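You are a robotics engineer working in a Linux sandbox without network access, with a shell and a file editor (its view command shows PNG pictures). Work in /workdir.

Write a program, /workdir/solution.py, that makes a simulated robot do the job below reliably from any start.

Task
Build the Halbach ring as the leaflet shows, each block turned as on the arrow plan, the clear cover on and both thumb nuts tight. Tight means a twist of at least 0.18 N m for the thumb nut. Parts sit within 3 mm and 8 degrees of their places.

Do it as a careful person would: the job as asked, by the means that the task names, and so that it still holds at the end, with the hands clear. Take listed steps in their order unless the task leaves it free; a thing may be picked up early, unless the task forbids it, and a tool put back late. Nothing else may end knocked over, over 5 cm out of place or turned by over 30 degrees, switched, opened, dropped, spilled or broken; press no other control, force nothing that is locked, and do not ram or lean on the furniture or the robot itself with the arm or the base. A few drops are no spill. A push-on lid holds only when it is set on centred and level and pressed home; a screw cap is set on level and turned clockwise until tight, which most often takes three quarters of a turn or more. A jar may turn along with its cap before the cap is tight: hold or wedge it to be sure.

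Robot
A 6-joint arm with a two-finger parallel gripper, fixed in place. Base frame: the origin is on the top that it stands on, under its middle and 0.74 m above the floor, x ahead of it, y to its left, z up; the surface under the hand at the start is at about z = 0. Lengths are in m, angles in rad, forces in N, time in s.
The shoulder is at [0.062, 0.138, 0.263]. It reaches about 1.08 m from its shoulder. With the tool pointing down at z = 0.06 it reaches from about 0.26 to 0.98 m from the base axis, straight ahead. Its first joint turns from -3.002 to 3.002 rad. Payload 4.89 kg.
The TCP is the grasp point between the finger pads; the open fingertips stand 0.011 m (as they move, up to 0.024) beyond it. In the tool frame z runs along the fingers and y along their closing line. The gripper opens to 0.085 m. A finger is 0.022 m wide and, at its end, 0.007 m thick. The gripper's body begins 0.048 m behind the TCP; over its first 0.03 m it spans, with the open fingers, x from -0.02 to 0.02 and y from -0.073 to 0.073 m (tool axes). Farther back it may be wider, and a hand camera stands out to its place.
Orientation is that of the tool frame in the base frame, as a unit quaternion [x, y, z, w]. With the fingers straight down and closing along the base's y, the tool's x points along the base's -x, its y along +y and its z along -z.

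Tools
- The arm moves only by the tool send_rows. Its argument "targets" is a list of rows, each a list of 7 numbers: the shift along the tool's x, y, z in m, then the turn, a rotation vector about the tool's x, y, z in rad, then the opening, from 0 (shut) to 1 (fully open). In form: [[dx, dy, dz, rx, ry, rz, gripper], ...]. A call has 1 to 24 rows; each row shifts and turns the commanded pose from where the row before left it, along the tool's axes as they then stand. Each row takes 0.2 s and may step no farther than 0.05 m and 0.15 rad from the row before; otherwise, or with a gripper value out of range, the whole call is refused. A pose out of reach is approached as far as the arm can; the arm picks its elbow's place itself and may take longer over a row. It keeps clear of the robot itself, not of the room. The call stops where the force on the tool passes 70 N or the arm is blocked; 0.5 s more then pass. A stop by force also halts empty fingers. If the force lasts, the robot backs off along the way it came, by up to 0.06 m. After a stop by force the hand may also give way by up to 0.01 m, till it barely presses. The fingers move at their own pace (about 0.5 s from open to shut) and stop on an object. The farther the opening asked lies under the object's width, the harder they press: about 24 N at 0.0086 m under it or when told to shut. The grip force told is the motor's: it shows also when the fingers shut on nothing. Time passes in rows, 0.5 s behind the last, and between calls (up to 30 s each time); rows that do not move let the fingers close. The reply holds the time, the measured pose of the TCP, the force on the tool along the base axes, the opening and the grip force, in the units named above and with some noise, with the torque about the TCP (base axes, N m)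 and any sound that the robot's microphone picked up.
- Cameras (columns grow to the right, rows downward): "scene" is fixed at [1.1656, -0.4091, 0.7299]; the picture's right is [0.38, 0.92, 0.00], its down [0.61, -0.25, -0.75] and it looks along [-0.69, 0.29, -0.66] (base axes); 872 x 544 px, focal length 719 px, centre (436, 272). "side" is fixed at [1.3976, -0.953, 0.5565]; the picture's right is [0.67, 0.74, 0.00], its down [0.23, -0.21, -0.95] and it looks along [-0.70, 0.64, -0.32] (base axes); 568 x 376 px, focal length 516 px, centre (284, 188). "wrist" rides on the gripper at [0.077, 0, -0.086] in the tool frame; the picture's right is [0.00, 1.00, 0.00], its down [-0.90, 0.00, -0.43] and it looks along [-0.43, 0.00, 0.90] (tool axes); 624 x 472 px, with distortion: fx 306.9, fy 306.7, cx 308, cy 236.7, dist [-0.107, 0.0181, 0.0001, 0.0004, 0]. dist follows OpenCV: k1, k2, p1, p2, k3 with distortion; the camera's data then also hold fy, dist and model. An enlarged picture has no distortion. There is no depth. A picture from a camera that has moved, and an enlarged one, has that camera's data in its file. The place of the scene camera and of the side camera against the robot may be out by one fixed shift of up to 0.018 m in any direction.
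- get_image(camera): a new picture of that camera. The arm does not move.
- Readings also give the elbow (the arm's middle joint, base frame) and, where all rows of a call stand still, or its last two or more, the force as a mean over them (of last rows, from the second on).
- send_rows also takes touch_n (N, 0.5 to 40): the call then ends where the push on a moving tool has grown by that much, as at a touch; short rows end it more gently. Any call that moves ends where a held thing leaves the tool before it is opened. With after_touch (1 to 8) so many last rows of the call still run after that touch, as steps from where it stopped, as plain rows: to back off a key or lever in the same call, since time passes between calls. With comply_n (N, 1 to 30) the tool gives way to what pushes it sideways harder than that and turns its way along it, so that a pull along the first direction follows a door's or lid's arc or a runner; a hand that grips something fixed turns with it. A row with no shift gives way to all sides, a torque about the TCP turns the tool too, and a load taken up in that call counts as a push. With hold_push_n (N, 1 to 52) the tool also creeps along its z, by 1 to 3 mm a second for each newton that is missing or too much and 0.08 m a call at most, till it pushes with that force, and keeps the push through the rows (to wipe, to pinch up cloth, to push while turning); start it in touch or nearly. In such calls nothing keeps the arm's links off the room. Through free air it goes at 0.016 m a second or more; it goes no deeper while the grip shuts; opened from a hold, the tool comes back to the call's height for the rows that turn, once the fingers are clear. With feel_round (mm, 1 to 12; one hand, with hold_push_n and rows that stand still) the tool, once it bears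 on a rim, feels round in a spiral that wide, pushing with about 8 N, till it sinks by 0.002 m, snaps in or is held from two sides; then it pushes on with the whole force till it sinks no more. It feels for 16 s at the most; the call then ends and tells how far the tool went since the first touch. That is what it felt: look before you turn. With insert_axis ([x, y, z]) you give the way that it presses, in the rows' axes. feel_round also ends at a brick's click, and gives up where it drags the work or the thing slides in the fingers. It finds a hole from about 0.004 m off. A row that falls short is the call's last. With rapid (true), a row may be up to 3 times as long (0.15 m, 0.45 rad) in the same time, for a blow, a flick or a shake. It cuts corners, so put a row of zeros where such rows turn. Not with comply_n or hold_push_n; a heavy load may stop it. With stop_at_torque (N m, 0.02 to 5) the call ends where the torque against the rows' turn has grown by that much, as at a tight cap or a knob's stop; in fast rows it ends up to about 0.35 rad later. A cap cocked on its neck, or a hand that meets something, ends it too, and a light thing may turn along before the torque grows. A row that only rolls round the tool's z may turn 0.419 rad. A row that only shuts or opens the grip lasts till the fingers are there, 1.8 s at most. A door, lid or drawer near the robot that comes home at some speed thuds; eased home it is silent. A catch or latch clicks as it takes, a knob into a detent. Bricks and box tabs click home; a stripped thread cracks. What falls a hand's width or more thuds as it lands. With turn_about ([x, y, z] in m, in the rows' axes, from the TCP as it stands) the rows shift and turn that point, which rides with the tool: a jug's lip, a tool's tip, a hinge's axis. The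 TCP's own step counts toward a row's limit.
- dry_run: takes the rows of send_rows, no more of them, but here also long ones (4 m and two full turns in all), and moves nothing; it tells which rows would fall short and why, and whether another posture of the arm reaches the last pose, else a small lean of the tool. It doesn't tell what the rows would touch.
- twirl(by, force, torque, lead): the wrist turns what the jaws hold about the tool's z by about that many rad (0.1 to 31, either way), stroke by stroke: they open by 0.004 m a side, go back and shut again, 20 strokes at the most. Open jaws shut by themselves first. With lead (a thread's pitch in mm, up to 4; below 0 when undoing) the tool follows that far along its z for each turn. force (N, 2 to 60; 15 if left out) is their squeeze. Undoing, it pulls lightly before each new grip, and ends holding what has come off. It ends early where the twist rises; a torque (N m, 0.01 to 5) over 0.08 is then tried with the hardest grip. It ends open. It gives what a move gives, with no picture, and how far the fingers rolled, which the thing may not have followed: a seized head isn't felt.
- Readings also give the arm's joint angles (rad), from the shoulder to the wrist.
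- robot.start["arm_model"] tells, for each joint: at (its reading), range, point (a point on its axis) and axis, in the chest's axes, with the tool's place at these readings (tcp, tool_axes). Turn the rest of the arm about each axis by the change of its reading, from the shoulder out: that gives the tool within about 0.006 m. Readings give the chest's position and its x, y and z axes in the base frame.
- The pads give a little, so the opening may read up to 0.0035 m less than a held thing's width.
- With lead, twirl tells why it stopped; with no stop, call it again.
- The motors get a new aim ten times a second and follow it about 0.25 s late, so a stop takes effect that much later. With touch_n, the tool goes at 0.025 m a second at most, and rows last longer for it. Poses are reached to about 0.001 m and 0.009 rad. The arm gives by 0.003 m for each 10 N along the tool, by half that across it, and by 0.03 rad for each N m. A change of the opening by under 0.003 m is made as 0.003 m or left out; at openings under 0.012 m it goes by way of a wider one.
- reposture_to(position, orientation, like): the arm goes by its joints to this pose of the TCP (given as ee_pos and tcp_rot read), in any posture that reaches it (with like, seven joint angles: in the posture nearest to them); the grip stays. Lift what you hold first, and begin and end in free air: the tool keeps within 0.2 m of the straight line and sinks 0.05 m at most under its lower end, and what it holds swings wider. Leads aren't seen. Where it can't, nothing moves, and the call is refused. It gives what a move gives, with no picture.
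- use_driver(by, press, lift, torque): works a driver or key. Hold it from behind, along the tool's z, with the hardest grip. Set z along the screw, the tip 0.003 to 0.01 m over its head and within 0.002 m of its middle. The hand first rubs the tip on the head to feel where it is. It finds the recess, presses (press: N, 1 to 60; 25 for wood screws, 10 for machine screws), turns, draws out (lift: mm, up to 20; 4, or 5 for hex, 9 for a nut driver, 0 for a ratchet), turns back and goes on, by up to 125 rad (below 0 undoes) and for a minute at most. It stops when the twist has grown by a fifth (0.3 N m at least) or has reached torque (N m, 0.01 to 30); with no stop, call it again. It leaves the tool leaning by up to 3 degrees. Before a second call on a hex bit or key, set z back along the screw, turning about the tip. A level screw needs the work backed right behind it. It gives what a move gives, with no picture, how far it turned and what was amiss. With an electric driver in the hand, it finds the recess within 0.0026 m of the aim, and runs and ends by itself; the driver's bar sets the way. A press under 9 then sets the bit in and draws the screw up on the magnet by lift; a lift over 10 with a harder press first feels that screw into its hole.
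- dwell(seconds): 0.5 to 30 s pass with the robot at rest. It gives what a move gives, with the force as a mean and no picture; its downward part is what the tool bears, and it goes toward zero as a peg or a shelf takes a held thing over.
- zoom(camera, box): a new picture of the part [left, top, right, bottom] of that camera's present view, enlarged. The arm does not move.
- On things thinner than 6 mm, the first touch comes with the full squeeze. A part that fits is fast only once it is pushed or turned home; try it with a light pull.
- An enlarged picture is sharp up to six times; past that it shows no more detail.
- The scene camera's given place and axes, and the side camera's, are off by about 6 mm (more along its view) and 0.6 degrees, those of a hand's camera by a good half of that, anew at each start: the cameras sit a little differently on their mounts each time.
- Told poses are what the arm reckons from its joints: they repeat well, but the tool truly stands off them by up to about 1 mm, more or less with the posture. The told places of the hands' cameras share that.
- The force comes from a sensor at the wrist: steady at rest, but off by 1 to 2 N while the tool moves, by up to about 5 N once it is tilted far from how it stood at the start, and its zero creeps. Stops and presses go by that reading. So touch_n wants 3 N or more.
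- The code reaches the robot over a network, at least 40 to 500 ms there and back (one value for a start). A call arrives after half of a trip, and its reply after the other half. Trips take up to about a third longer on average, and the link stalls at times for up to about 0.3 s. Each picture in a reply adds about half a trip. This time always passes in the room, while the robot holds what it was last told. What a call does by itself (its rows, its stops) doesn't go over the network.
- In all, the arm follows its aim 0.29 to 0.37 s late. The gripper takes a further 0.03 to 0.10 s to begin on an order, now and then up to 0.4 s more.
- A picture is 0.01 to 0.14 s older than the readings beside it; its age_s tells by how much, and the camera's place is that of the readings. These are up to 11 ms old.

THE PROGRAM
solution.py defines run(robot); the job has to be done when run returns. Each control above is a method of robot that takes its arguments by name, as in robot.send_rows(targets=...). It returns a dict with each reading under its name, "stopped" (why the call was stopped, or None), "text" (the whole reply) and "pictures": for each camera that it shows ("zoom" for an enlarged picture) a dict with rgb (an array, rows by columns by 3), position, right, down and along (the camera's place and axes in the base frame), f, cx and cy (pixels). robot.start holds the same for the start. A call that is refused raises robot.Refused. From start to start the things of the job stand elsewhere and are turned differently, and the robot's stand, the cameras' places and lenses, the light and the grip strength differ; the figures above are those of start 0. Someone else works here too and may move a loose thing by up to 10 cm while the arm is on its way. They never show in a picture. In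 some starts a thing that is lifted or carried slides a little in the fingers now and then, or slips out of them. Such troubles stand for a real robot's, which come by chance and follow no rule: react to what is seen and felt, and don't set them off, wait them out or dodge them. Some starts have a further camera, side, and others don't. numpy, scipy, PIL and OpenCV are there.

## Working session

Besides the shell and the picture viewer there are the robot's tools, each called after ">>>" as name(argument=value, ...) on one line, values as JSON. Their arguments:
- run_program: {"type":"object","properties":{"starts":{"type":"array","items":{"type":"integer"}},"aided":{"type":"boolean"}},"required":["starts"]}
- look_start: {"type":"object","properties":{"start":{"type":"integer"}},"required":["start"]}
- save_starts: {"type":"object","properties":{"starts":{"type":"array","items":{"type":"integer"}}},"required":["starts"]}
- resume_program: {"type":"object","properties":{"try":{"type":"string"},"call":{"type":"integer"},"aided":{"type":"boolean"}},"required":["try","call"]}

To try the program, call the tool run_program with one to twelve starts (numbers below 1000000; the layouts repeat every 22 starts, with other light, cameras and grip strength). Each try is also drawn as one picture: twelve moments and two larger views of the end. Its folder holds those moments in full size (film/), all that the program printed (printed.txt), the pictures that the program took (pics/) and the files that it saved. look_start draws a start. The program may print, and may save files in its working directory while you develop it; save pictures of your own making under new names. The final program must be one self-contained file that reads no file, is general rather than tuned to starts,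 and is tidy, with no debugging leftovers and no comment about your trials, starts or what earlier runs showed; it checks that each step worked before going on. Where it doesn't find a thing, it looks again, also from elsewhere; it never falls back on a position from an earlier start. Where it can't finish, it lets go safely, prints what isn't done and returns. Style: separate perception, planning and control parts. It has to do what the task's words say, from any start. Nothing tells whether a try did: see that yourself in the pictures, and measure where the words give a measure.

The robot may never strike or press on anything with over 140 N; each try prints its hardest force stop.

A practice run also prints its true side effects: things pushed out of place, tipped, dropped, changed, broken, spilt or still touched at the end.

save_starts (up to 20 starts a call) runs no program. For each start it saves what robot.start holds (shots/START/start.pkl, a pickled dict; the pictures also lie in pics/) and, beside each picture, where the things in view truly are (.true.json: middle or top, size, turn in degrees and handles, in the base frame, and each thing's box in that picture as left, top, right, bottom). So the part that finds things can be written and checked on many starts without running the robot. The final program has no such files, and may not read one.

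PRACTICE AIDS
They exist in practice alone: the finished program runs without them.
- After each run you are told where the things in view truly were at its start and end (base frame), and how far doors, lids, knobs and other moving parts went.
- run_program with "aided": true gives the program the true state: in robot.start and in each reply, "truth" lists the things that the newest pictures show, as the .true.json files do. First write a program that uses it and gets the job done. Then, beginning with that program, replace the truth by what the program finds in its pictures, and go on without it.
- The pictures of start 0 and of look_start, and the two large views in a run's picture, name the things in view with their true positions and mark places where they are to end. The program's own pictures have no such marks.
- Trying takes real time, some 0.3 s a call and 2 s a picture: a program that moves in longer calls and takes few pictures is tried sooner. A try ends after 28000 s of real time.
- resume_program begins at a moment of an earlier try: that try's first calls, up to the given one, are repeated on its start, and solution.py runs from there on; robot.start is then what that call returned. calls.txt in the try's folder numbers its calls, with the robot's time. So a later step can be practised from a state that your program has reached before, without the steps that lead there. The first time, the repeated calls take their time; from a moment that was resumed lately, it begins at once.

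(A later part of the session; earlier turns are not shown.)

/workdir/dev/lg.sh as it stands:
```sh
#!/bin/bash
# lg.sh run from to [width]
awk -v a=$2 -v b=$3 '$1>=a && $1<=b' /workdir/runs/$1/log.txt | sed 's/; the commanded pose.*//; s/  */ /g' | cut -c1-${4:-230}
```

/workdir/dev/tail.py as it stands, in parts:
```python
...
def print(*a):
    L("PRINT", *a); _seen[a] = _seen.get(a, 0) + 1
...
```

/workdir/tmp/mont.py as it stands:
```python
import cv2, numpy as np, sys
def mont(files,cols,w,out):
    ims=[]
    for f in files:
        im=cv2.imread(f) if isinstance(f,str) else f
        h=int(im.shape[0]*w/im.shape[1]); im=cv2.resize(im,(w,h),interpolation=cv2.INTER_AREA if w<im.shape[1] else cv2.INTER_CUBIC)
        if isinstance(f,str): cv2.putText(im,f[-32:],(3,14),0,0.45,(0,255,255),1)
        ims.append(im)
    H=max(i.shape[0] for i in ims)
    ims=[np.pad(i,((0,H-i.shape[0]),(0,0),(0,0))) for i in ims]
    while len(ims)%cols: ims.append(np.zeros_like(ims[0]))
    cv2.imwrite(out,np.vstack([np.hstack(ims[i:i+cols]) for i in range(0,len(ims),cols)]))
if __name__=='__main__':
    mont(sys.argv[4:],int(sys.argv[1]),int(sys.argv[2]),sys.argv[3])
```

>>> run_program(starts=[71,72,73,74,75,76,77,79,80,81,82,83], aided=true)

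```text
start 71: the program ran to its end; ended at 888 s after 543 calls; force stops 0; side effects: none; picture: runs/032_start71/film.png
truly, at the start (base frame, m): ring base middle [0.477, -0.149, 0.029], turned 15.0 degrees; arrow block middle [0.671, -0.292, 0.016], turned -180.0 degrees; arrow block middle [0.741, -0.142, 0.016], turned -108.0 degrees; arrow block middle [0.68, -0.159, 0.016], turned 39.0 degrees; arrow block middle [0.431, -0.382, 0.016], turned -58.0 degrees; arrow block middle [0.64, -0.36, 0.016], turned 133.0 degrees; arrow block middle [0.482, -0.308, 0.016], turned -37.0 degrees; arrow block middle [0.693, -0.217, 0.016], turned -1.0 degrees; arrow block middle [0.848, -0.375, 0.016], turned -94.0 degrees; clear cover middle [0.183, -0.299, 0.014], turned -86.0 degrees; thumb nut middle [0.264, -0.115, 0.008], turned 145.0 degrees; thumb nut middle [0.331, -0.332, 0.008], turned 27.0 degrees
truly, at the end (base frame, m): ring base middle [0.476, -0.148, 0.029], turned 15.0 degrees; arrow block middle [0.522, -0.167, 0.03], turned 105.0 degrees; arrow block middle [0.425, -0.111, 0.03], turned 105.0 degrees; arrow block middle [0.459, -0.084, 0.03], turned 15.0 degrees; arrow block middle [0.446, -0.188, 0.03], turned -75.0 degrees; arrow block middle [0.527, -0.124, 0.03], turned -164.0 degrees; arrow block middle [0.488, -0.193, 0.03], turned 15.0 degrees; arrow block middle [0.501, -0.09, 0.03], turned -74.0 degrees; arrow block middle [0.42, -0.153, 0.03], turned -164.0 degrees; clear cover middle [0.474, -0.139, 0.06], turned 16.0 degrees; thumb nut middle [0.383, -0.164, 0.059], turned -111.0 degrees; thumb nut middle [0.564, -0.114, 0.059], turned 118.0 degrees; leaflet middle [0.221, -0.555, 0.133], turned 177.0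 degrees
1x the block slipped out of the fingers. | 1x the block has slid too far in the fingers. | 1x the nut slipped out of the fingers. | 1x there is no way to grasp the nut at [ 0.51 -0.23]. | 1x there is no way to grasp the nut at [ 0.45 -0.24]. | 1x The ring is built and both nuts are tight.
JUDGE blocks ok 8/8 worst [1.3 1. ] cover [0.9] nuts [(1.4, 0.059), (0.2, 0.059)]

start 72: the program ran to its end; ended at 1033 s after 545 calls; force stops 0; side effects: none; picture: runs/032_start72/film.png
truly, at the start (base frame, m): ring base middle [0.457, -0.291, 0.029], turned 82.0 degrees; arrow block middle [0.615, -0.315, 0.016], turned -96.0 degrees; arrow block middle [0.681, -0.191, 0.016], turned -78.0 degrees; arrow block middle [0.751, -0.222, 0.016], turned 156.0 degrees; arrow block middle [0.82, -0.382, 0.016], turned -96.0 degrees; arrow block middle [0.448, -0.105, 0.016], turned -171.0 degrees; arrow block middle [0.661, -0.357, 0.016], turned -71.0 degrees; arrow block middle [0.607, -0.15, 0.016], turned -77.0 degrees; arrow block middle [0.625, -0.071, 0.016], turned -53.0 degrees; clear cover middle [0.217, -0.256, 0.014], turned -92.0 degrees; thumb nut middle [0.394, -0.076, 0.008], turned -161.0 degrees; thumb nut middle [0.08, -0.398, 0.008], turned 128.0 degrees; leaflet middle [0.244, -0.547, 0.133], turned 179.0 degrees; arrow plan middle [0.736, -0.539, 0.133], turned -177.0 degrees
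truly, at the end (base frame, m): ring base middle [0.457, -0.29, 0.029], turned 82.0 degrees; arrow block middle [0.454, -0.234, 0.03], turned -98.0 degrees; arrow block middle [0.44, -0.345, 0.03], turned -98.0 degrees; arrow block middle [0.502, -0.296, 0.03], turned 82.0 degrees; arrow block middle [0.413, -0.245, 0.03], turned -8.0 degrees; arrow block middle [0.402, -0.323, 0.03], turned 172.0 degrees; arrow block middle [0.491, -0.256, 0.03], turned 172.0 degrees; arrow block middle [0.481, -0.333, 0.03], turned -8.0 degrees; arrow block middle [0.391, -0.282, 0.03], turned 82.0 degrees; clear cover middle [0.447, -0.289, 0.06], turned -98.0 degrees; thumb nut middle [0.46, -0.196, 0.059], turned 32.0 degrees; thumb nut middle [0.435, -0.382, 0.059], turned -174.0 degrees; leaflet middle [0.244, -0.547, 0.133], turned 179.0 degrees; arrow plan middle [0.736, -0.539, 0.133], turned -177.0 degrees
1x the fingers closed to 0.010 m, which is not the block's width. | 1x the cover is not seen in its seat. | 1x no loose cover was found. | 1x The ring is built and both nuts are tight.
JUDGE blocks ok 8/8 worst [1.4 0. ] cover [0.4] nuts [(0.5, 0.059), (1.0, 0.059)]

start 73: the program ran to its end; ended at 630 s after 486 calls; force stops 0; side effects: none; picture: runs/032_start73/film.png
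truly, at the start (base frame, m): ring base middle [0.488, -0.204, 0.029], turned -174.0 degrees; arrow block middle [0.751, -0.162, 0.016], turned -25.0 degrees; arrow block middle [0.899, -0.068, 0.016], turned -20.0 degrees; arrow block middle [0.734, -0.241, 0.016], turned 132.0 degrees; arrow block middle [0.732, -0.011, 0.016], turned 117.0 degrees; arrow block middle [0.665, -0.33, 0.016], turned 82.0 degrees; arrow block middle [0.69, -0.282, 0.016], turned -53.0 degrees; arrow block middle [0.803, -0.087, 0.016], turned -166.0 degrees; arrow block middle [0.644, -0.22, 0.016], turned 102.0 degrees; clear cover middle [0.27, -0.255, 0.014], turned -90.0 degrees; thumb nut middle [0.134, -0.231, 0.008], turned 25.0 degrees; thumb nut middle [0.103, -0.302, 0.008], turned 172.0 degrees; leaflet middle [0.301, -0.504, 0.133], turned 177.0 degrees
truly, at the end (base frame, m): ring base middle [0.487, -0.203, 0.029], turned -174.0 degrees; arrow block middle [0.544, -0.207, 0.03], turned 5.0 degrees; arrow block middle [0.433, -0.218, 0.03], turned 5.0 degrees; arrow block middle [0.445, -0.177, 0.03], turned -84.0 degrees; arrow block middle [0.483, -0.157, 0.03], turned -174.0 degrees; arrow block middle [0.524, -0.17, 0.03], turned 95.0 degrees; arrow block middle [0.532, -0.248, 0.03], turned -85.0 degrees; arrow block middle [0.494, -0.268, 0.03], turned -175.0 degrees; arrow block middle [0.453, -0.255, 0.03], turned 96.0 degrees; clear cover middle [0.488, -0.213, 0.06], turned 6.0 degrees; thumb nut middle [0.395, -0.222, 0.059], turned 150.0 degrees; thumb nut middle [0.582, -0.204, 0.059], turned 54.0 degrees; arrow plan middle [0.759, -0.501, 0.133], turned 173.0 degrees; leaflet middle [0.301, -0.504, 0.133], turned 177.0 degrees
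2x the block slipped out of the fingers. | 1x the nut slipped out of the fingers. | 1x The ring is built and both nuts are tight.
JUDGE blocks ok 8/8 worst [1.5 1. ] cover [0.1] nuts [(0.9, 0.059), (1.0, 0.059)]

start 74: the program ran to its end; ended at 622 s after 487 calls; force stops 0; side effects: none; picture: runs/032_start74/film.png
truly, at the start (base frame, m): ring base middle [0.538, -0.163, 0.029], turned 172.0 degrees; arrow block middle [0.78, 0.048, 0.016], turned -100.0 degrees; arrow block middle [0.527, 0.025, 0.016], turned -70.0 degrees; arrow block middle [0.652, 0.091, 0.016], turned 62.0 degrees; arrow block middle [0.394, -0.312, 0.016], turned -131.0 degrees; arrow block middle [0.541, -0.323, 0.016], turned -68.0 degrees; arrow block middle [0.861, -0.11, 0.016], turned 81.0 degrees; arrow block middle [0.699, -0.164, 0.016], turned 69.0 degrees; arrow block middle [0.754, -0.122, 0.016], turned 56.0 degrees; clear cover middle [0.288, -0.152, 0.014], turned -69.0 degrees; thumb nut middle [0.145, -0.23, 0.008], turned -143.0 degrees; thumb nut middle [0.078, -0.283, 0.008], turned 134.0 degrees
truly, at the end (base frame, m): ring base middle [0.538, -0.163, 0.029], turned 172.0 degrees; arrow block middle [0.528, -0.228, 0.03], turned 172.0 degrees; arrow block middle [0.502, -0.128, 0.03], turned -98.0 degrees; arrow block middle [0.592, -0.182, 0.03], turned -8.0 degrees; arrow block middle [0.57, -0.218, 0.03], turned -99.0 degrees; arrow block middle [0.581, -0.14, 0.03], turned 82.0 degrees; arrow block middle [0.544, -0.118, 0.03], turned 171.0 degrees; arrow block middle [0.491, -0.207, 0.03], turned 82.0 degrees; arrow block middle [0.481, -0.165, 0.03], turned -8.0 degrees; clear cover middle [0.536, -0.173, 0.06],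 turned -8.0 degrees; thumb nut middle [0.443, -0.159, 0.059], turned -3.0 degrees; thumb nut middle [0.629, -0.187, 0.059], turned -161.0 degrees; arrow plan middle [0.811, -0.44, 0.133], turned -177.0 degrees; leaflet middle [0.321, -0.471, 0.133], turned -179.0 degrees
1x the fingers closed to 0.010 m, which is not the block's width. | 2x the block slipped out of the fingers. | 1x The ring is built and both nuts are tight.
JUDGE blocks ok 8/8 worst [1.3 1. ] cover [0.6] nuts [(1.0, 0.059), (1.2, 0.059)]

start 75: the program ran to its end; ended at 1077 s after 879 calls; force stops 0; side effects: none; picture: runs/032_start75/film.png
truly, at the start (base frame, m): ring base middle [0.488, 0.092, 0.029], turned -136.0 degrees; arrow block middle [0.671, 0.144, 0.016], turned -86.0 degrees; arrow block middle [0.632, 0.255, 0.016], turned 104.0 degrees; arrow block middle [0.672, 0.291, 0.016], turned 102.0 degrees; arrow block middle [0.714, 0.268, 0.016], turned -70.0 degrees; arrow block middle [0.466, 0.283, 0.016], turned 86.0 degrees; arrow block middle [0.537, 0.254, 0.016], turned -19.0 degrees; arrow block middle [0.416, 0.229, 0.016], turned 106.0 degrees; arrow block middle [0.578, 0.399, 0.016], turned -124.0 degrees; clear cover middle [0.344, -0.085, 0.014], turned -44.0 degrees; thumb nut middle [0.174, -0.139, 0.008], turned 176.0 degrees; thumb nut middle [0.253, -0.163, 0.008], turned 129.0 degrees; leaflet middle [0.506, -0.268, 0.133], turned -135.0 degrees; arrow plan middle [0.85, 0.074, 0.133], turned -137.0 degrees
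truly, at the end (base frame, m): ring base middle [0.488, 0.092, 0.029], turned -136.0 degrees; arrow block middle [0.533, 0.045, 0.03], turned -136.0 degrees; arrow block middle [0.496, 0.141, 0.03], turned 135.0 degrees; arrow block middle [0.535, 0.125, 0.03], turned 44.0 degrees; arrow block middle [0.456, 0.125, 0.03], turned -136.0 degrees; arrow block middle [0.439, 0.085, 0.03], turned -46.0 degrees; arrow block middle [0.551, 0.084, 0.03], turned -45.0 degrees; arrow block middle [0.454, 0.046, 0.03], turned 44.0 degrees; arrow block middle [0.494, 0.029, 0.03], turned 134.0 degrees; clear cover middle [0.495, 0.086, 0.06], turned 44.0 degrees; thumb nut middle [0.618, 0.236, 0.008], turned 143.0 degrees; thumb nut middle [0.562, 0.151, 0.059], turned -136.0 degrees; arrow plan middle [0.85, 0.074, 0.133], turned -137.0 degrees
1x the block has slid too far in the fingers. | 10x the base does not show from over the seat. | 3x the nut slipped out of the fingers. | 1x Giving up: Trouble('the base does not show from over the seat'). | 1x Not done: 1 nut(s) still to be fitted.
JUDGE blocks ok 8/8 worst [1.3 1. ] cover [1.2] nuts [(114.2, 0.008), (1.1, 0.059)]

start 76: the program ran to its end; ended at 511 s after 380 calls; force stops 0; side effects: none; picture: runs/032_start76/film.png
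truly, at the start (base frame, m): ring base middle [0.473, -0.248, 0.029], turned -180.0 degrees; arrow block middle [0.486, -0.029, 0.016], turned -145.0 degrees; arrow block middle [0.868, -0.313, 0.016], turned -47.0 degrees; arrow block middle [0.706, -0.048, 0.016], turned 8.0 degrees; arrow block middle [0.642, -0.099, 0.016], turned 158.0 degrees; arrow block middle [0.82, -0.1, 0.016], turned -7.0 degrees; arrow block middle [0.641, -0.301, 0.016], turned 154.0 degrees; arrow block middle [0.702, -0.378, 0.016], turned -129.0 degrees; arrow block middle [0.861, -0.174, 0.016], turned -19.0 degrees; clear cover middle [0.242, -0.212, 0.014], turned -93.0 degrees; thumb nut middle [0.365, -0.045, 0.008], turned 136.0 degrees; thumb nut middle [0.11, -0.332, 0.008], turned 97.0 degrees
truly, at the end (base frame, m): ring base middle [0.473, -0.248, 0.029], turned -180.0 degrees; arrow block middle [0.513, -0.297, 0.03], turned -90.0 degrees; arrow block middle [0.417, -0.258, 0.03], turned 0.0 degrees; arrow block middle [0.433, -0.218, 0.03], turned -89.0 degrees; arrow block middle [0.434, -0.298, 0.03], turned 91.0 degrees; arrow block middle [0.513, -0.218, 0.03], turned 91.0 degrees; arrow block middle [0.472, -0.201, 0.03], turned -179.0 degrees; arrow block middle [0.474, -0.314, 0.03], turned -179.0 degrees; arrow block middle [0.53, -0.257, 0.03], turned 1.0 degrees; clear cover middle [0.474, -0.257, 0.06], turned 0.0 degrees; thumb nut middle [0.379, -0.258, 0.059], turned 97.0 degrees; thumb nut middle [0.567, -0.257, 0.059], turned 147.0 degrees; arrow plan middle [0.688, -0.51, 0.133], turned -179.0 degrees; leaflet middle [0.279, -0.514, 0.133], turned 179.0 degrees
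1x the fingers closed to 0.010 m, which is not the block's width. | 1x The ring is built and both nuts are tight.
JUDGE blocks ok 8/8 worst [1.4 1. ] cover [1.4] nuts [(0.0, 0.059), (1.0, 0.059)]

start 77: the program ran to its end; ended at 548 s after 379 calls; force stops 0; side effects: none; picture: runs/032_start77/film.png
truly, at the start (base frame, m): ring base middle [0.524, 0.135, 0.029], turned -133.0 degrees; arrow block middle [0.695, 0.24, 0.016], turned -55.0 degrees; arrow block middle [0.497, 0.48, 0.016], turned -101.0 degrees; arrow block middle [0.586, 0.371, 0.016], turned -114.0 degrees; arrow block middle [0.578, 0.303, 0.016], turned 121.0 degrees; arrow block middle [0.722, 0.289, 0.016], turned -17.0 degrees; arrow block middle [0.657, 0.364, 0.016], turned 128.0 degrees; arrow block middle [0.687, 0.451, 0.016], turned -19.0 degrees; arrow block middle [0.49, 0.332, 0.016], turned -1.0 degrees; clear cover middle [0.331, -0.033, 0.014], turned -29.0 degrees; thumb nut middle [0.342, 0.198, 0.008], turned -5.0 degrees; thumb nut middle [0.21, -0.148, 0.008], turned 127.0 degrees; leaflet middle [0.574, -0.224, 0.133], turned -138.0 degrees; arrow plan middle [0.903, 0.095, 0.133], turned -137.0 degrees
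truly, at the end (base frame, m): ring base middle [0.524, 0.135, 0.029], turned -134.0 degrees; arrow block middle [0.587, 0.13, 0.03], turned -44.0 degrees; arrow block middle [0.492, 0.088, 0.03], turned 46.0 degrees; arrow block middle [0.49, 0.167, 0.03], turned -133.0 degrees; arrow block middle [0.529, 0.184, 0.03], turned 137.0 degrees; arrow block middle [0.571, 0.09, 0.03], turned -133.0 degrees; arrow block middle [0.532, 0.072, 0.03], turned 136.0 degrees; arrow block middle [0.569, 0.169, 0.03], turned 47.0 degrees; arrow block middle [0.475, 0.126, 0.03], turned -44.0 degrees; clear cover middle [0.531, 0.128, 0.06], turned 47.0 degrees; thumb nut middle [0.596, 0.196, 0.059], turned 38.0 degrees; thumb nut middle [0.466, 0.06, 0.059], turned -92.0 degrees; leaflet middle [0.574, -0.224, 0.133], turned -138.0 degrees
1x The ring is built and both nuts are tight.
JUDGE blocks ok 8/8 worst [1.3 1. ] cover [0.2] nuts [(0.6, 0.059), (0.4, 0.059)]

start 79: the program ran to its end; ended at 516 s after 387 calls; force stops 0; side effects: none; picture: runs/032_start79/film.png
truly, at the start (base frame, m): ring base middle [0.433, -0.252, 0.029], turned 31.0 degrees; arrow block middle [0.544, -0.117, 0.016], turned 14.0 degrees; arrow block middle [0.241, -0.044, 0.016], turned 81.0 degrees; arrow block middle [0.516, -0.068, 0.016], turned -90.0 degrees; arrow block middle [0.497, 0.056, 0.016], turned -75.0 degrees; arrow block middle [0.335, 0.035, 0.016], turned 118.0 degrees; arrow block middle [0.36, 0.083, 0.016], turned -67.0 degrees; arrow block middle [0.574, -0.038, 0.016], turned -75.0 degrees; arrow block middle [0.248, -0.107, 0.016], turned 95.0 degrees; clear cover middle [0.758, -0.408, 0.014], turned -57.0 degrees; thumb nut middle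 [0.508, -0.414, 0.008], turned -105.0 degrees; thumb nut middle [0.68, -0.135, 0.008], turned 125.0 degrees
truly, at the end (base frame, m): ring base middle [0.433, -0.251, 0.029], turned 31.0 degrees; arrow block middle [0.414, -0.297, 0.03], turned -60.0 degrees; arrow block middle [0.476, -0.214, 0.03], turned -149.0 degrees; arrow block middle [0.374, -0.229, 0.03], turned 121.0 degrees; arrow block middle [0.482, -0.257, 0.03], turned 121.0 degrees; arrow block middle [0.38, -0.271, 0.03], turned -150.0 degrees; arrow block middle [0.399, -0.194, 0.03], turned 31.0 degrees; arrow block middle [0.442, -0.188, 0.03], turned -60.0 degrees; arrow block middle [0.456, -0.291, 0.03], turned 30.0 degrees; clear cover middle [0.428, -0.243, 0.06], turned 31.0 degrees; thumb nut middle [0.509, -0.195, 0.059], turned -45.0 degrees; thumb nut middle [0.347, -0.291, 0.059], turned 133.0 degrees
1x the fingers closed to 0.010 m, which is not the block's width. | 1x The ring is built and both nuts are tight.
JUDGE blocks ok 8/8 worst [1. 1.] cover [0.6] nuts [(1.1, 0.059), (0.3, 0.059)]

start 80: the program ran to its end; ended at 594 s after 370 calls; force stops 1, the hardest at 70 N; side effects: none; picture: runs/032_start80/film.png
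truly, at the start (base frame, m): ring base middle [0.497, -0.334, 0.029], turned 1.0 degrees; arrow block middle [0.682, -0.316, 0.016], turned 119.0 degrees; arrow block middle [0.666, -0.242, 0.016], turned -143.0 degrees; arrow block middle [0.792, -0.058, 0.016], turned 98.0 degrees; arrow block middle [0.468, -0.165, 0.016], turned -177.0 degrees; arrow block middle [0.91, -0.16, 0.016], turned -75.0 degrees; arrow block middle [0.772, -0.274, 0.016], turned 176.0 degrees; arrow block middle [0.34, -0.243, 0.016], turned -62.0 degrees; arrow block middle [0.82, -0.299, 0.016], turned 89.0 degrees; clear cover middle [0.224, -0.228, 0.014], turned -94.0 degrees; thumb nut middle [0.065, -0.299, 0.008], turned 125.0 degrees; thumb nut middle [0.446, -0.117, 0.008], turned -148.0 degrees; leaflet middle [0.269, -0.57, 0.133], turned 179.0 degrees
truly, at the end (base frame, m): ring base middle [0.497, -0.334, 0.029], turned 1.0 degrees; arrow block middle [0.456, -0.285, 0.03], turned 91.0 degrees; arrow block middle [0.535, -0.283, 0.03], turned -89.0 degrees; arrow block middle [0.495, -0.268, 0.03], turned 1.0 degrees; arrow block middle [0.553, -0.322, 0.03], turned -179.0 degrees; arrow block middle [0.44, -0.325, 0.03], turned -178.0 degrees; arrow block middle [0.537, -0.362, 0.03], turned 92.0 degrees; arrow block middle [0.458, -0.365, 0.03], turned -89.0 degrees; arrow block middle [0.497, -0.38, 0.03], turned 1.0 degrees; clear cover middle [0.497, -0.325, 0.06], turned 1.0 degrees; thumb nut middle [0.591, -0.322, 0.059], turned -163.0 degrees; thumb nut middle [0.403, -0.326, 0.059], turned 172.0 degrees; arrow plan middle [0.677, -0.561, 0.133], turned -179.0 degrees; leaflet middle [0.269, -0.57, 0.133], turned 179.0 degrees
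1x The ring is built and both nuts are tight.
JUDGE blocks ok 8/8 worst [1. 1.] cover [1.0] nuts [(0.4, 0.059), (0.4, 0.059)]

start 81: the program ran to its end; ended at 597 s after 347 calls; force stops 0; side effects: none; picture: runs/032_start81/film.png
truly, at the start (base frame, m): ring base middle [0.509, -0.277, 0.029], turned 176.0 degrees; arrow block middle [0.726, -0.212, 0.016], turned 42.0 degrees; arrow block middle [0.802, -0.374, 0.016], turned -87.0 degrees; arrow block middle [0.687, -0.285, 0.016], turned -23.0 degrees; arrow block middle [0.582, -0.075, 0.016], turned 176.0 degrees; arrow block middle [0.629, 0.004, 0.016], turned -144.0 degrees; arrow block middle [0.792, -0.305, 0.016], turned -157.0 degrees; arrow block middle [0.712, -0.095, 0.016], turned -159.0 degrees; arrow block middle [0.442, -0.049, 0.016], turned -27.0 degrees; clear cover middle [0.276, -0.28, 0.014], turned -92.0 degrees; thumb nut middle [0.352, -0.097, 0.008], turned -170.0 degrees; thumb nut middle [0.165, -0.244, 0.008], turned 50.0 degrees
truly, at the end (base frame, m): ring base middle [0.509, -0.277, 0.029], turned 176.0 degrees; arrow block middle [0.466, -0.324, 0.03], turned 86.0 degrees; arrow block middle [0.544, -0.329, 0.03], turned -94.0 degrees; arrow block middle [0.452, -0.283, 0.03], turned -4.0 degrees; arrow block middle [0.55, -0.251, 0.03], turned 86.0 degrees; arrow block middle [0.564, -0.292, 0.03], turned -4.0 degrees; arrow block middle [0.504, -0.343, 0.03], turned 176.0 degrees; arrow block middle [0.512, -0.232, 0.03], turned 176.0 degrees; arrow block middle [0.471, -0.245, 0.03], turned -94.0 degrees; clear cover middle [0.508, -0.288, 0.06], turned -4.0 degrees; thumb nut middle [0.414, -0.28, 0.059], turned 128.0 degrees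; thumb nut middle [0.602, -0.295, 0.059], turned 145.0 degrees; arrow plan middle [0.726, -0.507, 0.133], turned 177.0 degrees; leaflet middle [0.306, -0.524, 0.133], turned -179.0 degrees
1x The ring is built and both nuts are tight.
JUDGE blocks ok 8/8 worst [1.1 0. ] cover [1.1] nuts [(0.7, 0.059), (1.5, 0.059)]

start 82: the program ran to its end; ended at 583 s after 386 calls; force stops 0; side effects: none; picture: runs/032_start82/film.png
truly, at the start (base frame, m): ring base middle [0.54, 0.082, 0.029], turned -138.0 degrees; arrow block middle [0.67, 0.232, 0.016], turned -64.0 degrees; arrow block middle [0.571, 0.265, 0.016], turned 123.0 degrees; arrow block middle [0.765, 0.203, 0.016], turned 30.0 degrees; arrow block middle [0.402, 0.271, 0.016], turned 89.0 degrees; arrow block middle [0.797, 0.42, 0.016], turned -148.0 degrees; arrow block middle [0.543, 0.317, 0.016], turned 145.0 degrees; arrow block middle [0.762, 0.352, 0.016], turned -157.0 degrees; arrow block middle [0.378, 0.313, 0.016], turned 66.0 degrees; clear cover middle [0.335, -0.054, 0.014], turned -47.0 degrees; thumb nut middle [0.335, 0.116, 0.008], turned 114.0 degrees; thumb nut middle [0.319, -0.261, 0.008], turned -62.0 degrees; leaflet middle [0.597, -0.222, 0.133], turned -135.0 degrees; arrow plan middle [0.834, 0.078, 0.133], turned -135.0 degrees
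truly, at the end (base frame, m): ring base middle [0.54, 0.082, 0.029], turned -138.0 degrees; arrow block middle [0.602, 0.071, 0.03], turned -48.0 degrees; arrow block middle [0.549, 0.13, 0.03], turned 132.0 degrees; arrow block middle [0.505, 0.037, 0.03], turned 42.0 degrees; arrow block middle [0.543, 0.018, 0.03], turned 132.0 degrees; arrow block middle [0.584, 0.033, 0.03], turned -138.0 degrees; arrow block middle [0.588, 0.112, 0.03], turned 42.0 degrees; arrow block middle [0.509, 0.115, 0.03], turned -137.0 degrees; arrow block middle [0.49, 0.077, 0.03], turned -48.0 degrees; clear cover middle [0.547, 0.075, 0.06], turned 42.0 degrees; thumb nut middle [0.477, 0.011, 0.059], turned 94.0 degrees; thumb nut middle [0.616, 0.137, 0.059], turned -13.0 degrees; arrow plan middle [0.834, 0.078, 0.133], turned -135.0 degrees; leaflet middle [0.597, -0.222, 0.133], turned -135.0 degrees
1x the block has slid too far in the fingers. | 1x The ring is built and both nuts are tight.
JUDGE blocks ok 8/8 worst [1.2 1. ] cover [0.5] nuts [(0.7, 0.059), (0.7, 0.059)]

start 83: the program ran to its end; ended at 514 s after 351 calls; force stops 0; side effects: none; picture: runs/032_start83/film.png
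truly, at the start (base frame, m): ring base middle [0.485, -0.281, 0.029], turned -175.0 degrees; arrow block middle [0.511, -0.095, 0.016], turned 5.0 degrees; arrow block middle [0.363, -0.133, 0.016], turned -62.0 degrees; arrow block middle [0.764, -0.287, 0.016], turned -43.0 degrees; arrow block middle [0.734, -0.225, 0.016], turned -40.0 degrees; arrow block middle [0.665, -0.366, 0.016], turned 155.0 degrees; arrow block middle [0.69, -0.209, 0.016], turned 1.0 degrees; arrow block middle [0.608, -0.104, 0.016], turned -10.0 degrees; arrow block middle [0.705, -0.108, 0.016], turned 1.0 degrees; clear cover middle [0.237, -0.253, 0.014], turned -84.0 degrees; thumb nut middle [0.238, -0.407, 0.008], turned 118.0 degrees; thumb nut middle [0.017, -0.325, 0.008], turned 54.0 degrees; leaflet middle [0.237, -0.55, 0.133], turned -177.0 degrees
truly, at the end (base frame, m): ring base middle [0.485, -0.281, 0.029], turned -175.0 degrees; arrow block middle [0.541, -0.285, 0.03], turned 5.0 degrees; arrow block middle [0.442, -0.255, 0.03], turned -84.0 degrees; arrow block middle [0.429, -0.295, 0.03], turned 5.0 degrees; arrow block middle [0.48, -0.235, 0.03], turned -175.0 degrees; arrow block middle [0.491, -0.346, 0.03], turned -175.0 degrees; arrow block middle [0.521, -0.248, 0.03], turned 95.0 degrees; arrow block middle [0.529, -0.326, 0.03], turned -85.0 degrees; arrow block middle [0.45, -0.334, 0.03], turned 95.0 degrees; clear cover middle [0.485, -0.291, 0.06], turned 5.0 degrees; thumb nut middle [0.392, -0.299, 0.059], turned 152.0 degrees; thumb nut middle [0.579, -0.282, 0.059], turned 140.0 degrees; arrow plan middle [0.758, -0.526, 0.133], turned 176.0 degrees
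1x The ring is built and both nuts are tight.
JUDGE blocks ok 8/8 worst [1.4 1. ] cover [0.9] nuts [(0.3, 0.059), (0.9, 0.059)]
```

```bash
cd /workdir; grep -n "PRINT" runs/032_start75/log.txt | head -5 | cut -c1-150; n=$(grep "does not show" runs/032_start75/log.txt | head -1 | awk '{print $1}'); dev/lg.sh 032_start75 $((n-22)) $n 170 | grep -v "zoom$"; echo; grep -n -B6 -A8 "70 N\|passed" runs/032_start80/log.txt | sed 's/  */ /g' | cut -c1-220 | head -40
```

```text
309:181   258   38 PRINT Setback: the block has slid too far in the fingers.
588:368   533   57 PRINT Setback: the base does not show from over the seat.
620:392   560   58 PRINT Setback: the nut slipped out of the fingers.
724:468   654   69 PRINT Setback: the base does not show from over the seat.
785:508   693   71 PRINT Setback: the base does not show from over the seat.
346 510 56 measure_loose nut[401.4 -90.0 8.0 y0.0 t0.0] [400.8 -90.4 7.9 y-0.0 t0.0] -> (nut[401.1 -90.6 7.9 y0.0 t0.0] 0.8152)
347 510 56 choose_grasp nut[401.1 -90.6 7.9 y0.0 t0.0] -> (grasp[401.1 -90.6 27.2 y-180.0 t180.0] n5)
348 513 56 send_rows 2 [400.7 -90.7 55.5] q7 -0.66 F [-0.2, -0.3, 0.7] Tz 0.0 gap 0.04 0.0 
349 515 56 send_rows 8 {'touch_n': 4.0} [400.4 -90.5 27.3] q7 -0.65 F [0.0, -0.3, 0.5] Tz 0.0 gap 0.04 0.1 
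350 516 56 send_rows 1 [400.5 -90.5 27.3] q7 -0.65 F [-1.6, 1.3, 7.5] Tz 0.0 gap 0.026 36.6 
352 522 56 send_rows 20 [428.3 20. 107.8] q7 -2.66 F [0.2, -0.3, -0.6] Tz -0.01 gap 0.026 36.3 
353 522 56 base fit [495.7 86.8 -0.0 y-136.1 t0.0] 0.45
353 522 56 track_base -> False
353 522 56 > locate_base 
355 524 56 send_rows 3 [493. 87.1 170.2] q7 -2.86 F [-0.7, -0.3, -0.5] Tz -0.01 gap 0.026 36.5 
356 524 56 base fit [494.7 86.7 0.0 y-135.8 t0.0] 0.69
356 524 56 track_base -> True
356 524 56 locate_base -> 
358 526 56 send_rows 3 [426.9 21.4 108.5] q7 -2.66 F [0.5, -0.3, -0.1] Tz 0.01 gap 0.026 36.5 
359 526 56 base fit [495.1 86.6 0.1 y-136.0 t0.0] 0.42
359 526 56 track_base -> False
359 526 56 > locate_base 
361 529 56 send_rows 3 [493.1 87.6 169.9] q7 -2.86 F [-0.1, -0.9, -0.4] Tz -0.01 gap 0.026 37.0 
362 529 56 base fit [494.9 86.4 0.0 y-135.8 t0.0] 0.70
362 529 56 track_base -> True
362 529 56 locate_base -> 
364 531 57 send_rows 3 [427.2 20.7 108.7] q7 -2.66 F [-0.2, 0.1, 0.0] Tz 0.0 gap 0.0255 36.7 
365 531 57 base fit [495.4 86.5 0.1 y-136.1 t0.0] 0.47
365 531 57 track_base -> False
365 531 57 > locate_base 
367 533 57 send_rows 3 [492.2 87.6 170.1] q7 -2.85 F [-0.3, -0.7, -0.3] Tz 0.01 gap 0.0255 36.6 
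368 533 57 base fit [494.1 87.0 0.1 y-135.8 t0.0] 0.70
368 533 57 track_base -> True
368 533 57 locate_base -> 
368 533 57 PRINT Setback: the base does not show from over the seat.
368 533 57 > recover 
368 533 57 > set_down (([0.0 0.0 8.0 y0.0 t0.0] 0) ([0.0 0.0 13.0 y0.0 t90.0] 1) ([0.0 0.0 13.0 y0.0 t90.0] 1) ([0.0 0.0 13.0 y0.0 t90.0] 1) ([0.0 0.0 13.0 y45.0 t90.0] 1

350-196 283 33 zoom
351-196 283 33 map n(65,-296) n(446,-116) c(224,-226)
352-196 283 33 measure_loose cover[224.3 -226.5 0.0 y86.4 t0.0] [222.8 -226.2 0.0 y86.0 t0.0] -> (cover[224.1 -227.0 0.4 y86.2 t0.0] 0.8506)
353-197 283 35 choose_grasp cover[224.1 -227.0 0.4 y86.2 t0.0] -> (grasp[227.3 -227.2 29.1 y176.2 t159.4]SHIFT[0.0 0.0 0.0 y0.0 t0.0] n5)
354-198 288 35 send_rows 2 [ 237.8 -227.6 55.7] q7 -1.02 F [-0.2, 0.0, 2.5] Tz -0.03 gap 0.0559 0.1 
355-199 290 35 send_rows 8 {'touch_n': 4.0} [ 227.6 -227.6 28.8] q7 -1.05 F [-0.4, 0.2, 2.4] Tz -0.02 gap 0.0559 0.0 
356:200 291 35 send_rows 1 [ 227.8 -227.6 29. ] q7 -1.05 F [0.5, 2.8, 4.9] Tz 0.1 gap 0.0447 28.5 stopped in row 1: the force on the tool passed its limit at 70 N (the readings are from af 
357-200 291 35 > set_down (([0.0 0.0 0.0 y0.0 t0.0] 0))
358-202 294 35 send_rows 5 [ 227.7 -302.9 74.2] q7 -0.95 F [-0.4, 0.2, -0.4] Tz -0.03 gap 0.0447 29.0 
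359-203 294 35 zoom
360-203 294 36 measure_held cover[-7.1 -0.0 28.0 y90.0 t159.4] -> ([-6.6 0.0 27.8 y90.1 t159.3] 0.7619)
361-205 295 36 send_rows 1 [ 227.7 -303.7 40.8] q7 -0.96 F [-0.3, 0.5, 0.7] Tz 0.0 gap 0.0447 28.7 
362-206 297 36 send_rows 6 {'touch_n': 3.0} [ 227.6 -303.7 29.3] q7 -0.96 F [-0.4, 1.1, 0.2] Tz 0.03 gap 0.0447 28.1 stopped in row 6: the force on the tool changed by as much as was asked; the commanded pos 
363-207 299 36 send_rows 1 [ 227.6 -303.8 29.5] q7 -0.96 F [-0.5, 1.3, 1.9] Tz 0.04 gap 0.0543 0.0 
364-209 300 36 send_rows 2 [ 253.6 -310.2 99.4] q7 -0.90 F [0.0, -0.1, 1.9] Tz -0.04 gap 0.0543 0.0 
```

```bash
cd /workdir; cat tmp/h.py | head -40; grep -n "def base_edges" -A32 src/b_see.py; grep -n "^def fit_edges" -A62 src/b_see.py
```

```text
import sys,pickle,glob,time; sys.path[:0]=['/workdir/dev','/workdir/tmp']
from sol import *
from mont import mont
np.set_printoptions(suppress=True, precision=3, linewidth=200)
def P(T):
    if T is None: return "None"
    return "[%.1f %.1f %.1f y%.1f t%.1f]" % (*T[:3, 3] * 1000, np.degrees(yaw_of(T)), np.degrees(np.arccos(np.clip(T[2, 2], -1, 1))))
def load(run,n):
    d=pickle.load(open('/workdir/runs/%s/view%03d.pkl'%(run,n),'rb')); v=View(d['picture'],d['camera'],d['gains'],d['tool']); v.d=d; return v
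def state(run,n):
    f=open('/workdir/runs/%s/states.pkl'%run,'rb')
    while True:
        k,st=pickle.load(f)
        if k>=n: break
    w=World(); w.__dict__.update(st['world']); w.loose=[Part(**p) for p in st['world']['loose']]
    h=st['hand']; h['held']=h['held'] and Part(**h['held'])
    return w,h
def bgr(v): return np.ascontiguousarray(np.clip(v.rgb,0,255).astype(np.uint8)[...,::-1])
def dots(im,v,pts,c=(0,255,0),k=1):
    for p in v.project(pts):
        if np.all(abs(p)<1e4): cv2.circle(im,(int((p[0]+.5)*k*16-8),int((p[1]+.5)*k*16-8)),16,c,-1,cv2.LINE_AA,4)
    return im
def overlay(v,kind,pose,k=1,c=(0,255,0),im=None):
    if im is None: im=cv2.resize(bgr(v),None,fx=k,fy=k,interpolation=cv2.INTER_CUBIC)
    rows=turned_rows(EDGES[kind],pose); used=(unit(v.eye-rows[:,0])*rows[:,2]).sum(1)>.05
    return dots(im,v,rows[used,0],c,k)
177:def base_edges(open_pockets):
178-    return np.concatenate([
179-        loop_edges(circle((0, 0), RING_RADIUS, RING_TOP, 64), Z),
180-        loop_edges(circle((0, 0), RING_BORE, RING_TOP, 16), Z),
181-        loop_edges(rectangle(STRIPE_MIDDLE, STRIPE_HALF, PLATE_TOP), Z, 14),
182-        loop_edges(rectangle(PLATE_MIDDLE, PLATE_HALF, PLATE_TOP), Z, 14),
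183-        *[loop_edges(rectangle(POCKETS[index], POCKET_HALF, RING_TOP), Z, 4) for index in open_pockets]])
184-
185-
186-def block_faces():
187-    """Frame and half sizes of each face of a block, the top first."""
188-    for turn in (0 * X, np.pi * X, np.pi / 2 * X, -np.pi / 2 * X, np.pi / 2 * Y, -np.pi / 2 * Y):
189-        face = rigid(turn=turn)
190-        half = BLOCK_HALF @ abs(face[:3, :3])
191-        yield face @ level(z=half[2]), half[:2]
192-
193-
194-def block_edges():
195-    sides = [turned_rows(loop_edges(rectangle((0, 0), half), Z, 7), face) for face, half in block_faces()]
196-    return np.concatenate(sides + [loop_edges(np.c_[ARROW, np.full(len(ARROW), BLOCK_HALF[2])], Z, 4)])
197-
198-
199-def nut_edges():
200-    def ring(radius, z, outward, upward):
201-        edges = loop_edges(circle((0, 0), radius, z, 40 if radius > COLLAR_BORE else 20), None)
202-        edges[:, 2] = unit(outward * edges[:, 2] + upward * Z)
203-        return edges
204-
205-    rim = NUT_RADIUS - NUT_KNURL
206-    step = (COLLAR_TOP + NUT_HALF, COLLAR_RADIUS - rim)
207-    return np.concatenate([
208-        ring(NUT_BORE, NUT_HALF, 0, 1), ring(rim, NUT_HALF, 0, 1), ring(rim, NUT_HALF, 1, 0),
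209-        ring(rim, COLLAR_TOP, 1, 0), ring(rim, COLLAR_TOP, *step), ring(COLLAR_RADIUS, -NUT_HALF, *step),
249:def fit_edges(view, edges, pose, spread, reach, axes=np.eye(3), hidden=None):
250-    """Lays an edge model on the picture; returns the pose and the share of edges that were met.
251-
252-    `spread` tells how far each shift and turn along the axes is expected to go, and `reach`
253-    how far from the model the first search looks.
254-    """
255-    spread = np.maximum(spread, 1e-7)
256-    total = np.zeros(6)
257-    scale = view.scale(pose[:3, 3])
258-    finest = max(1.5, 0.0004 * scale)
259-    share = 0.0
260-    for search in np.geomspace(max(reach * scale, finest), finest, 4)[[0, 0, 1, 2, 3, 3]]:
261-        rows = turned_rows(edges, pose)
262-        used = facing(view, rows) & view.shows(rows[:, 0], search + 3)
263-        if hidden is not None:
264-            used &= ~hidden(rows[:, 0])
265-        if used.sum() < 15:
266-            return pose, 0.0
267-        pixels = view.project(rows[used, 0])
268-        normals = unit(view.project(rows[used, 0] + 1e-4 * rows[used, 1]) - pixels)[:, ::-1] * (1, -1)
269-        offsets = nearest_edges(view, pixels, normals, search)
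270-        met = ~np.isnan(offsets)
271-        points, normals = rows[used, 0][met], normals[met]
272-        moved = [view.project(points + 1e-5 * axis) for axis in axes.T]
273-        moved += [view.project(points + 1e-5 * np.cross(axis, points - pose[:3, 3])) for axis in axes.T]
274-        slopes = np.stack([((there - pixels[met]) * normals).sum(1) / 1e-5 for there in moved], 1)
275-        change = np.zeros(6)
276-        for width in search / np.array([1, 2, 3, 4, 4, 4]):
277-            weights = 1 / (width ** 2 + (offsets[met] - slopes @ change) ** 2) / 4
278-            normal_matrix = (slopes.T * weights) @ slopes + np.diag(spread ** -2)
279-            change = np.linalg.solve(normal_matrix, slopes.T @ (weights * offsets[met]) - total / spread ** 2)
280-        total += change
281-        pose = nudged(pose, change, axes)
282-        share = (abs(offsets[met] - slopes @ change) < finest / 2).sum() / len(offsets)
283-    return pose, share
284-
285-
286-# ---- The base and the two boards: flat prints, matched by their colours ----
287-
288-def on_face(points):
289-    return carry(board_face(np.eye(4)), points)
290-
291-
292-BASE_PRINT = [
293-    ("yellow", patch(STRIPE_MIDDLE, STRIPE_HALF, PLATE_TOP, (16, 4))),
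294-    ("dark", np.r_[circle((0, 0), 0.076, RING_TOP), circle((0, 0), 0.030, RING_TOP, 16)]),
295-    ("pale", np.r_[grid((-0.106, 0.106), np.linspace(-0.104, 0.082, 12), [PLATE_TOP]),
296-                   grid((-0.09, -0.075, 0.075, 0.09), (-0.078, -0.066, 0.066, 0.08), [PLATE_TOP])])]
297-PLAN_PRINT = [
298-    ("yellow", on_face(patch(PLAN_STRIPE_MIDDLE, PLAN_STRIPE_HALF, 0.0, (20, 4)))),
299-    ("dark", on_face(np.r_[circle(PLAN_DISC, 0.028), circle(PLAN_DISC, 0.045)])),
300-    ("painted", on_face(np.concatenate([
301-        grid((-0.019, 0.019), (-0.019, 0.019), [0]) + (*PLAN_DISC, 0) + spot
302-        for spot in PLAN_SQUARE_RADIUS * unit(np.c_[POCKETS, np.zeros(8)])]))),
303-    ("pale", on_face(np.r_[circle(PLAN_DISC, 0.016, count=16), circle(PLAN_DISC, 0.124, count=40)]))]
304-LEAFLET_STRIPES = np.array([np.linspace((*left, 0), (*right, 0), 8) for left, right in (
305-    ((-0.187, 0.168), (-0.102, 0.154)), ((-0.188, 0.034), (-0.103, 0.021)),
306-    ((-0.054, 0.047), (0.033, 0.032)), ((0.083, 0.017), (0.183, 0.017)))])
307-LEAFLET_PRINT = [
308-    ("yellow", on_face(LEAFLET_STRIPES.reshape(-1, 3))),
309-    ("dark", on_face(np.concatenate([circle(middle, radius, count=14) for radius in (0.014, 0.028)
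310-                                     for middle in ((-0.135, 0.199), (-0.001, 0.078), (0.133, 0.069))]))),
311-    ("pale", on_face(np.r_[grid((-0.205, -0.072, -0.064, 0.062, 0.205), np.linspace(0.01, 0.25, 12), [0]),
```

```bash
cd /workdir; grep -h "base fit" runs/029_*/log.txt runs/032_*/log.txt runs/027_*/log.txt | awk '{print $NF}' | python3 -c "
import sys,numpy as np
a=np.array([float(x) for x in sys.stdin]); print(len(a)); print(np.histogram(a,bins=np.arange(0,1.05,.05)))"; n=$(grep "cover is not seen" runs/032_start72/log.txt | head -1 | awk '{print $1}'); dev/lg.sh 032_start72 $((n-26)) $((n+4)) 190 | grep -v "zoom$"
```

```text
867
(array([  1,   0,   0,   0,   0,   0,   0,   3,  20,  10,   6,  18,  25,
       118, 108, 203, 211,  98,  46,   0]), array([0.  , 0.05, 0.1 , 0.15, 0.2 , 0.25, 0.3 , 0.35, 0.4 , 0.45, 0.5 ,
       0.55, 0.6 , 0.65, 0.7 , 0.75, 0.8 , 0.85, 0.9 , 0.95, 1.  ]))
207 330 36 send_rows 2 [ 451.1 -289.1 169.6] q7 -0.91 F [0.4, 0.4, 0.4] Tz -0.01 gap 0.0288 0.1 
208 330 36 base fit [448.5 -288.7 -0.1 y82.3 t0.0] 0.82
208 330 36 track_base -> True
208 330 36 locate_base -> 
209 330 36 measure_seated block [456.0 -233.2 30.0 y-7.7 t0.0] [448.5 -288.7 0.0 y82.3 t0.0] -> ([455.2 -233.7 31.7 y-7.7 t1.7] True)
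209 330 36 is_seated block 0 -> True
209 330 36 measure_seated block [414.6 -244.2 30.0 y82.3 t0.0] [448.5 -288.7 0.0 y82.3 t0.0] -> ([414.6 -244.4 32.3 y82.2 t1.2] True)
209 330 36 is_seated block 1 -> True
209 330 36 measure_seated block [393.0 -281.2 30.0 y172.3 t0.0] [448.5 -288.7 0.0 y82.3 t0.0] -> ([392.1 -281.3 33.2 y172.6 t0.6] True)
209 330 36 is_seated block 2 -> False
210 330 36 measure_seated block [393.0 -281.2 30.0 y172.3 t0.0] [448.5 -288.7 0.0 y82.3 t0.0] -> ([392.3 -281.3 31.6 y172.6 t0.4] True)
210 330 36 is_seated block 2 -> True
210 330 36 measure_seated block [404.0 -322.6 30.0 y-97.7 t0.0] [448.5 -288.7 0.0 y82.3 t0.0] -> ([403.0 -322.7 32.2 y-97.6 t1.2] True)
210 330 36 is_seated block 3 -> True
210 330 36 measure_seated block [441.0 -344.2 30.0 y-7.7 t0.0] [448.5 -288.7 0.0 y82.3 t0.0] -> ([440.6 -344.0 32.2 y-7.8 t0.9] True)
210 330 36 is_seated block 4 -> True
210 330 36 measure_seated block [482.4 -333.3 30.0 y82.3 t0.0] [448.5 -288.7 0.0 y82.3 t0.0] -> ([481.8 -333.0 31.9 y82.3 t1.2] True)
210 330 36 is_seated block 5 -> True
210 330 36 measure_seated block [504.0 -296.2 30.0 y172.3 t0.0] [448.5 -288.7 0.0 y82.3 t0.0] -> ([503.2 -296.1 31.2 y171.8 t1.5] True)
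210 330 36 is_seated block 6 -> True
210 330 36 measure_seated block [493.1 -254.8 30.0 y-97.7 t0.0] [448.5 -288.7 0.0 y82.3 t0.0] -> ([492.2 -255.4 31.5 y-97.6 t1.7] True)
210 330 36 is_seated block 7 -> True
210 330 36 > fit cover
211 330 36 choose_grasp cover[216.1 -254.4 0.0 y88.3 t0.0] -> (grasp[216.1 -254.4 30.0 y178.3 t180.0] n6)
212 335 36 send_rows 6 [ 216.1 -254.2 104.9] q7 -1.46 F [0.4, 0.0, 0.2] Tz 0.0 gap 0.0619 0.0 
213 335 36 map n(81,-398) n(394,-75) c(219,-256)
213 335 36 measure_loose cover[219.1 -255.7 0.0 y87.7 t0.0] [216.1 -254.4 0.0 y88.3 t0.0] -> (cover[217.3 -256.1 0.3 y87.8 t0.1] 0.7438)
214 335 36 choose_grasp cover[217.3 -256.1 0.3 y87.8 t0.1] -> (grasp[217.2 -256.1 30.3 y177.8 t179.9] ([217.2 -256.1 105.3 y177.8 t179.9]))
215 338 36 send_rows 2 [ 217.4 -256. 58.4] q7 -1.44 F [0.3, 0.0, 0.7] Tz 0.0 gap 0.0619 0.0 
216 340 36 send_rows 8 {'touch_n': 4.0} [ 217.4 -256.2 30.2] q7 -1.44 F [0.2, -0.4, 1.0] Tz 0.0 gap 0.0619 0.1 
217 342 36 send_rows 1 [ 217.4 -256. 30.5] q7 -1.44 F [0.0, -0.2, 0.9] Tz 0.0 gap 0.0447 35.0 
219 345 36 send_rows 9 [ 448.4 -287.8 105.8] q7 -0.79 F [0.0, -0.2, -0.5] Tz 0.0 gap 0.0447 36.0 
220 345 36 base fit [448.2 -288.8 0.1 y82.3 t0.0] 0.67
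220 345 36 track_base -> True
220 345 36 measure_held cover[0.0 0.0 30.0 y90.0 t180.0] -> ([0.1 -0.0 29.1 y89.9 t179.7] 0.8235)
220 345 36 > lower_onto [448.2 -288.8 46.0 y82.3 t0.0]
221 347 36 send_rows 1 [ 448.1 -289.5 106.4] q7 -0.79 F [0.6, 0.1, -1.1] Tz -0.01 gap 0.0447 35.7 
222 348 36 send_rows 1 [ 448.5 -288.1 91.8] q7 -0.79 F [0.2, 0.2, -1.0] Tz 0.01 gap 0.0447 35.2 
223 350 36 send_rows 5 {'touch_n': 4.0} [ 448.1 -288.4 76.1] q7 -0.79 F [0.4, -1.1, 0.5] Tz 0.0 gap 0.0447 36.2 stopped in row 5: the force on the tool changed by as much as was asked; the c
223 350 36 lower_onto -> [448.5 -288.7 75.1 y172.2 t179.7]
223 350 36 > press_home [448.5 -288.7 75.1 y172.2 t179.7]
223 350 36 press_home -> True
224 352 36 send_rows 1 [ 448.1 -288.4 76. ] q7 -0.79 F [0.5, -0.1, 0.8] Tz -0.01 gap 0.0544 0.0 
226 354 36 send_rows 2 [ 448.4 -288.2 150.8] q7 -0.78 F [0.1, 0.0, 0.4] Tz -0.01 gap 0.0544 0.0 
226 354 36 > locate_base 
228 356 36 send_rows 1 [ 451.6 -288.6 170.4] q7 -0.91 F [0.4, 0.0, 0.4] Tz -0.01 gap 0.0544 0.0 
229 356 36 base fit [448.4 -288.6 0.1 y82.3 t0.0] 0.80
229 356 36 track_base -> True
229 356 36 locate_base -> 
229 356 36 measure_seated cover [448.4 -288.6 46.0 y82.3 t0.0] [448.4 -288.6 0.0 y82.3 t0.0] -> ([448.1 -287.9 47.3 y82.6 t0.4] False)
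229 356 36 is_seated cover 0 -> False
229 356 36 > locate_base 
231 358 36 send_rows 1 [ 451.6 -288.7 170.3] q7 -0.91 F [0.4, -0.1, 0.4] Tz -0.02 gap 0.0544 0.0 
232 358 36 base fit [448.3 -288.6 0.1 y82.3 t0.0] 0.78
232 358 36 track_base -> True
232 358 36 locate_base -> 
232 358 36 measure_seated cover [448.3 -288.6 46.0 y82.3 t0.0] [448.3 -288.6 0.0 y82.3 t0.0] -> ([448.0 -288.0 47.3 y82.7 t0.6] False)
232 358 36 is_seated cover 0 -> False
232 358 36 PRINT Setback: the cover is not seen in its seat.
232 358 36 > recover 
234 361 37 send_rows 2 [ 421.1 -289. 240.2] q7 -0.96 F [0.4, -0.1, 0.1] Tz -0.01 gap 0.0853 0.0 
235 361 37 base fit [448.7 -288.5 0.0 y82.2 t0.0] 0.83
235 361 37 track_base -> True
235 361 41 map n(81,-398) n(394,-75)
235 361 41 > fit cover
235 361 41 > search_parts cover
236 361 41 get_image
236 361 41 find_base -> (0.7873 [436.8 -291.2 0.0 y81.3 t0.0])
236 361 46 map n(81,-398) n(394,-75)
```

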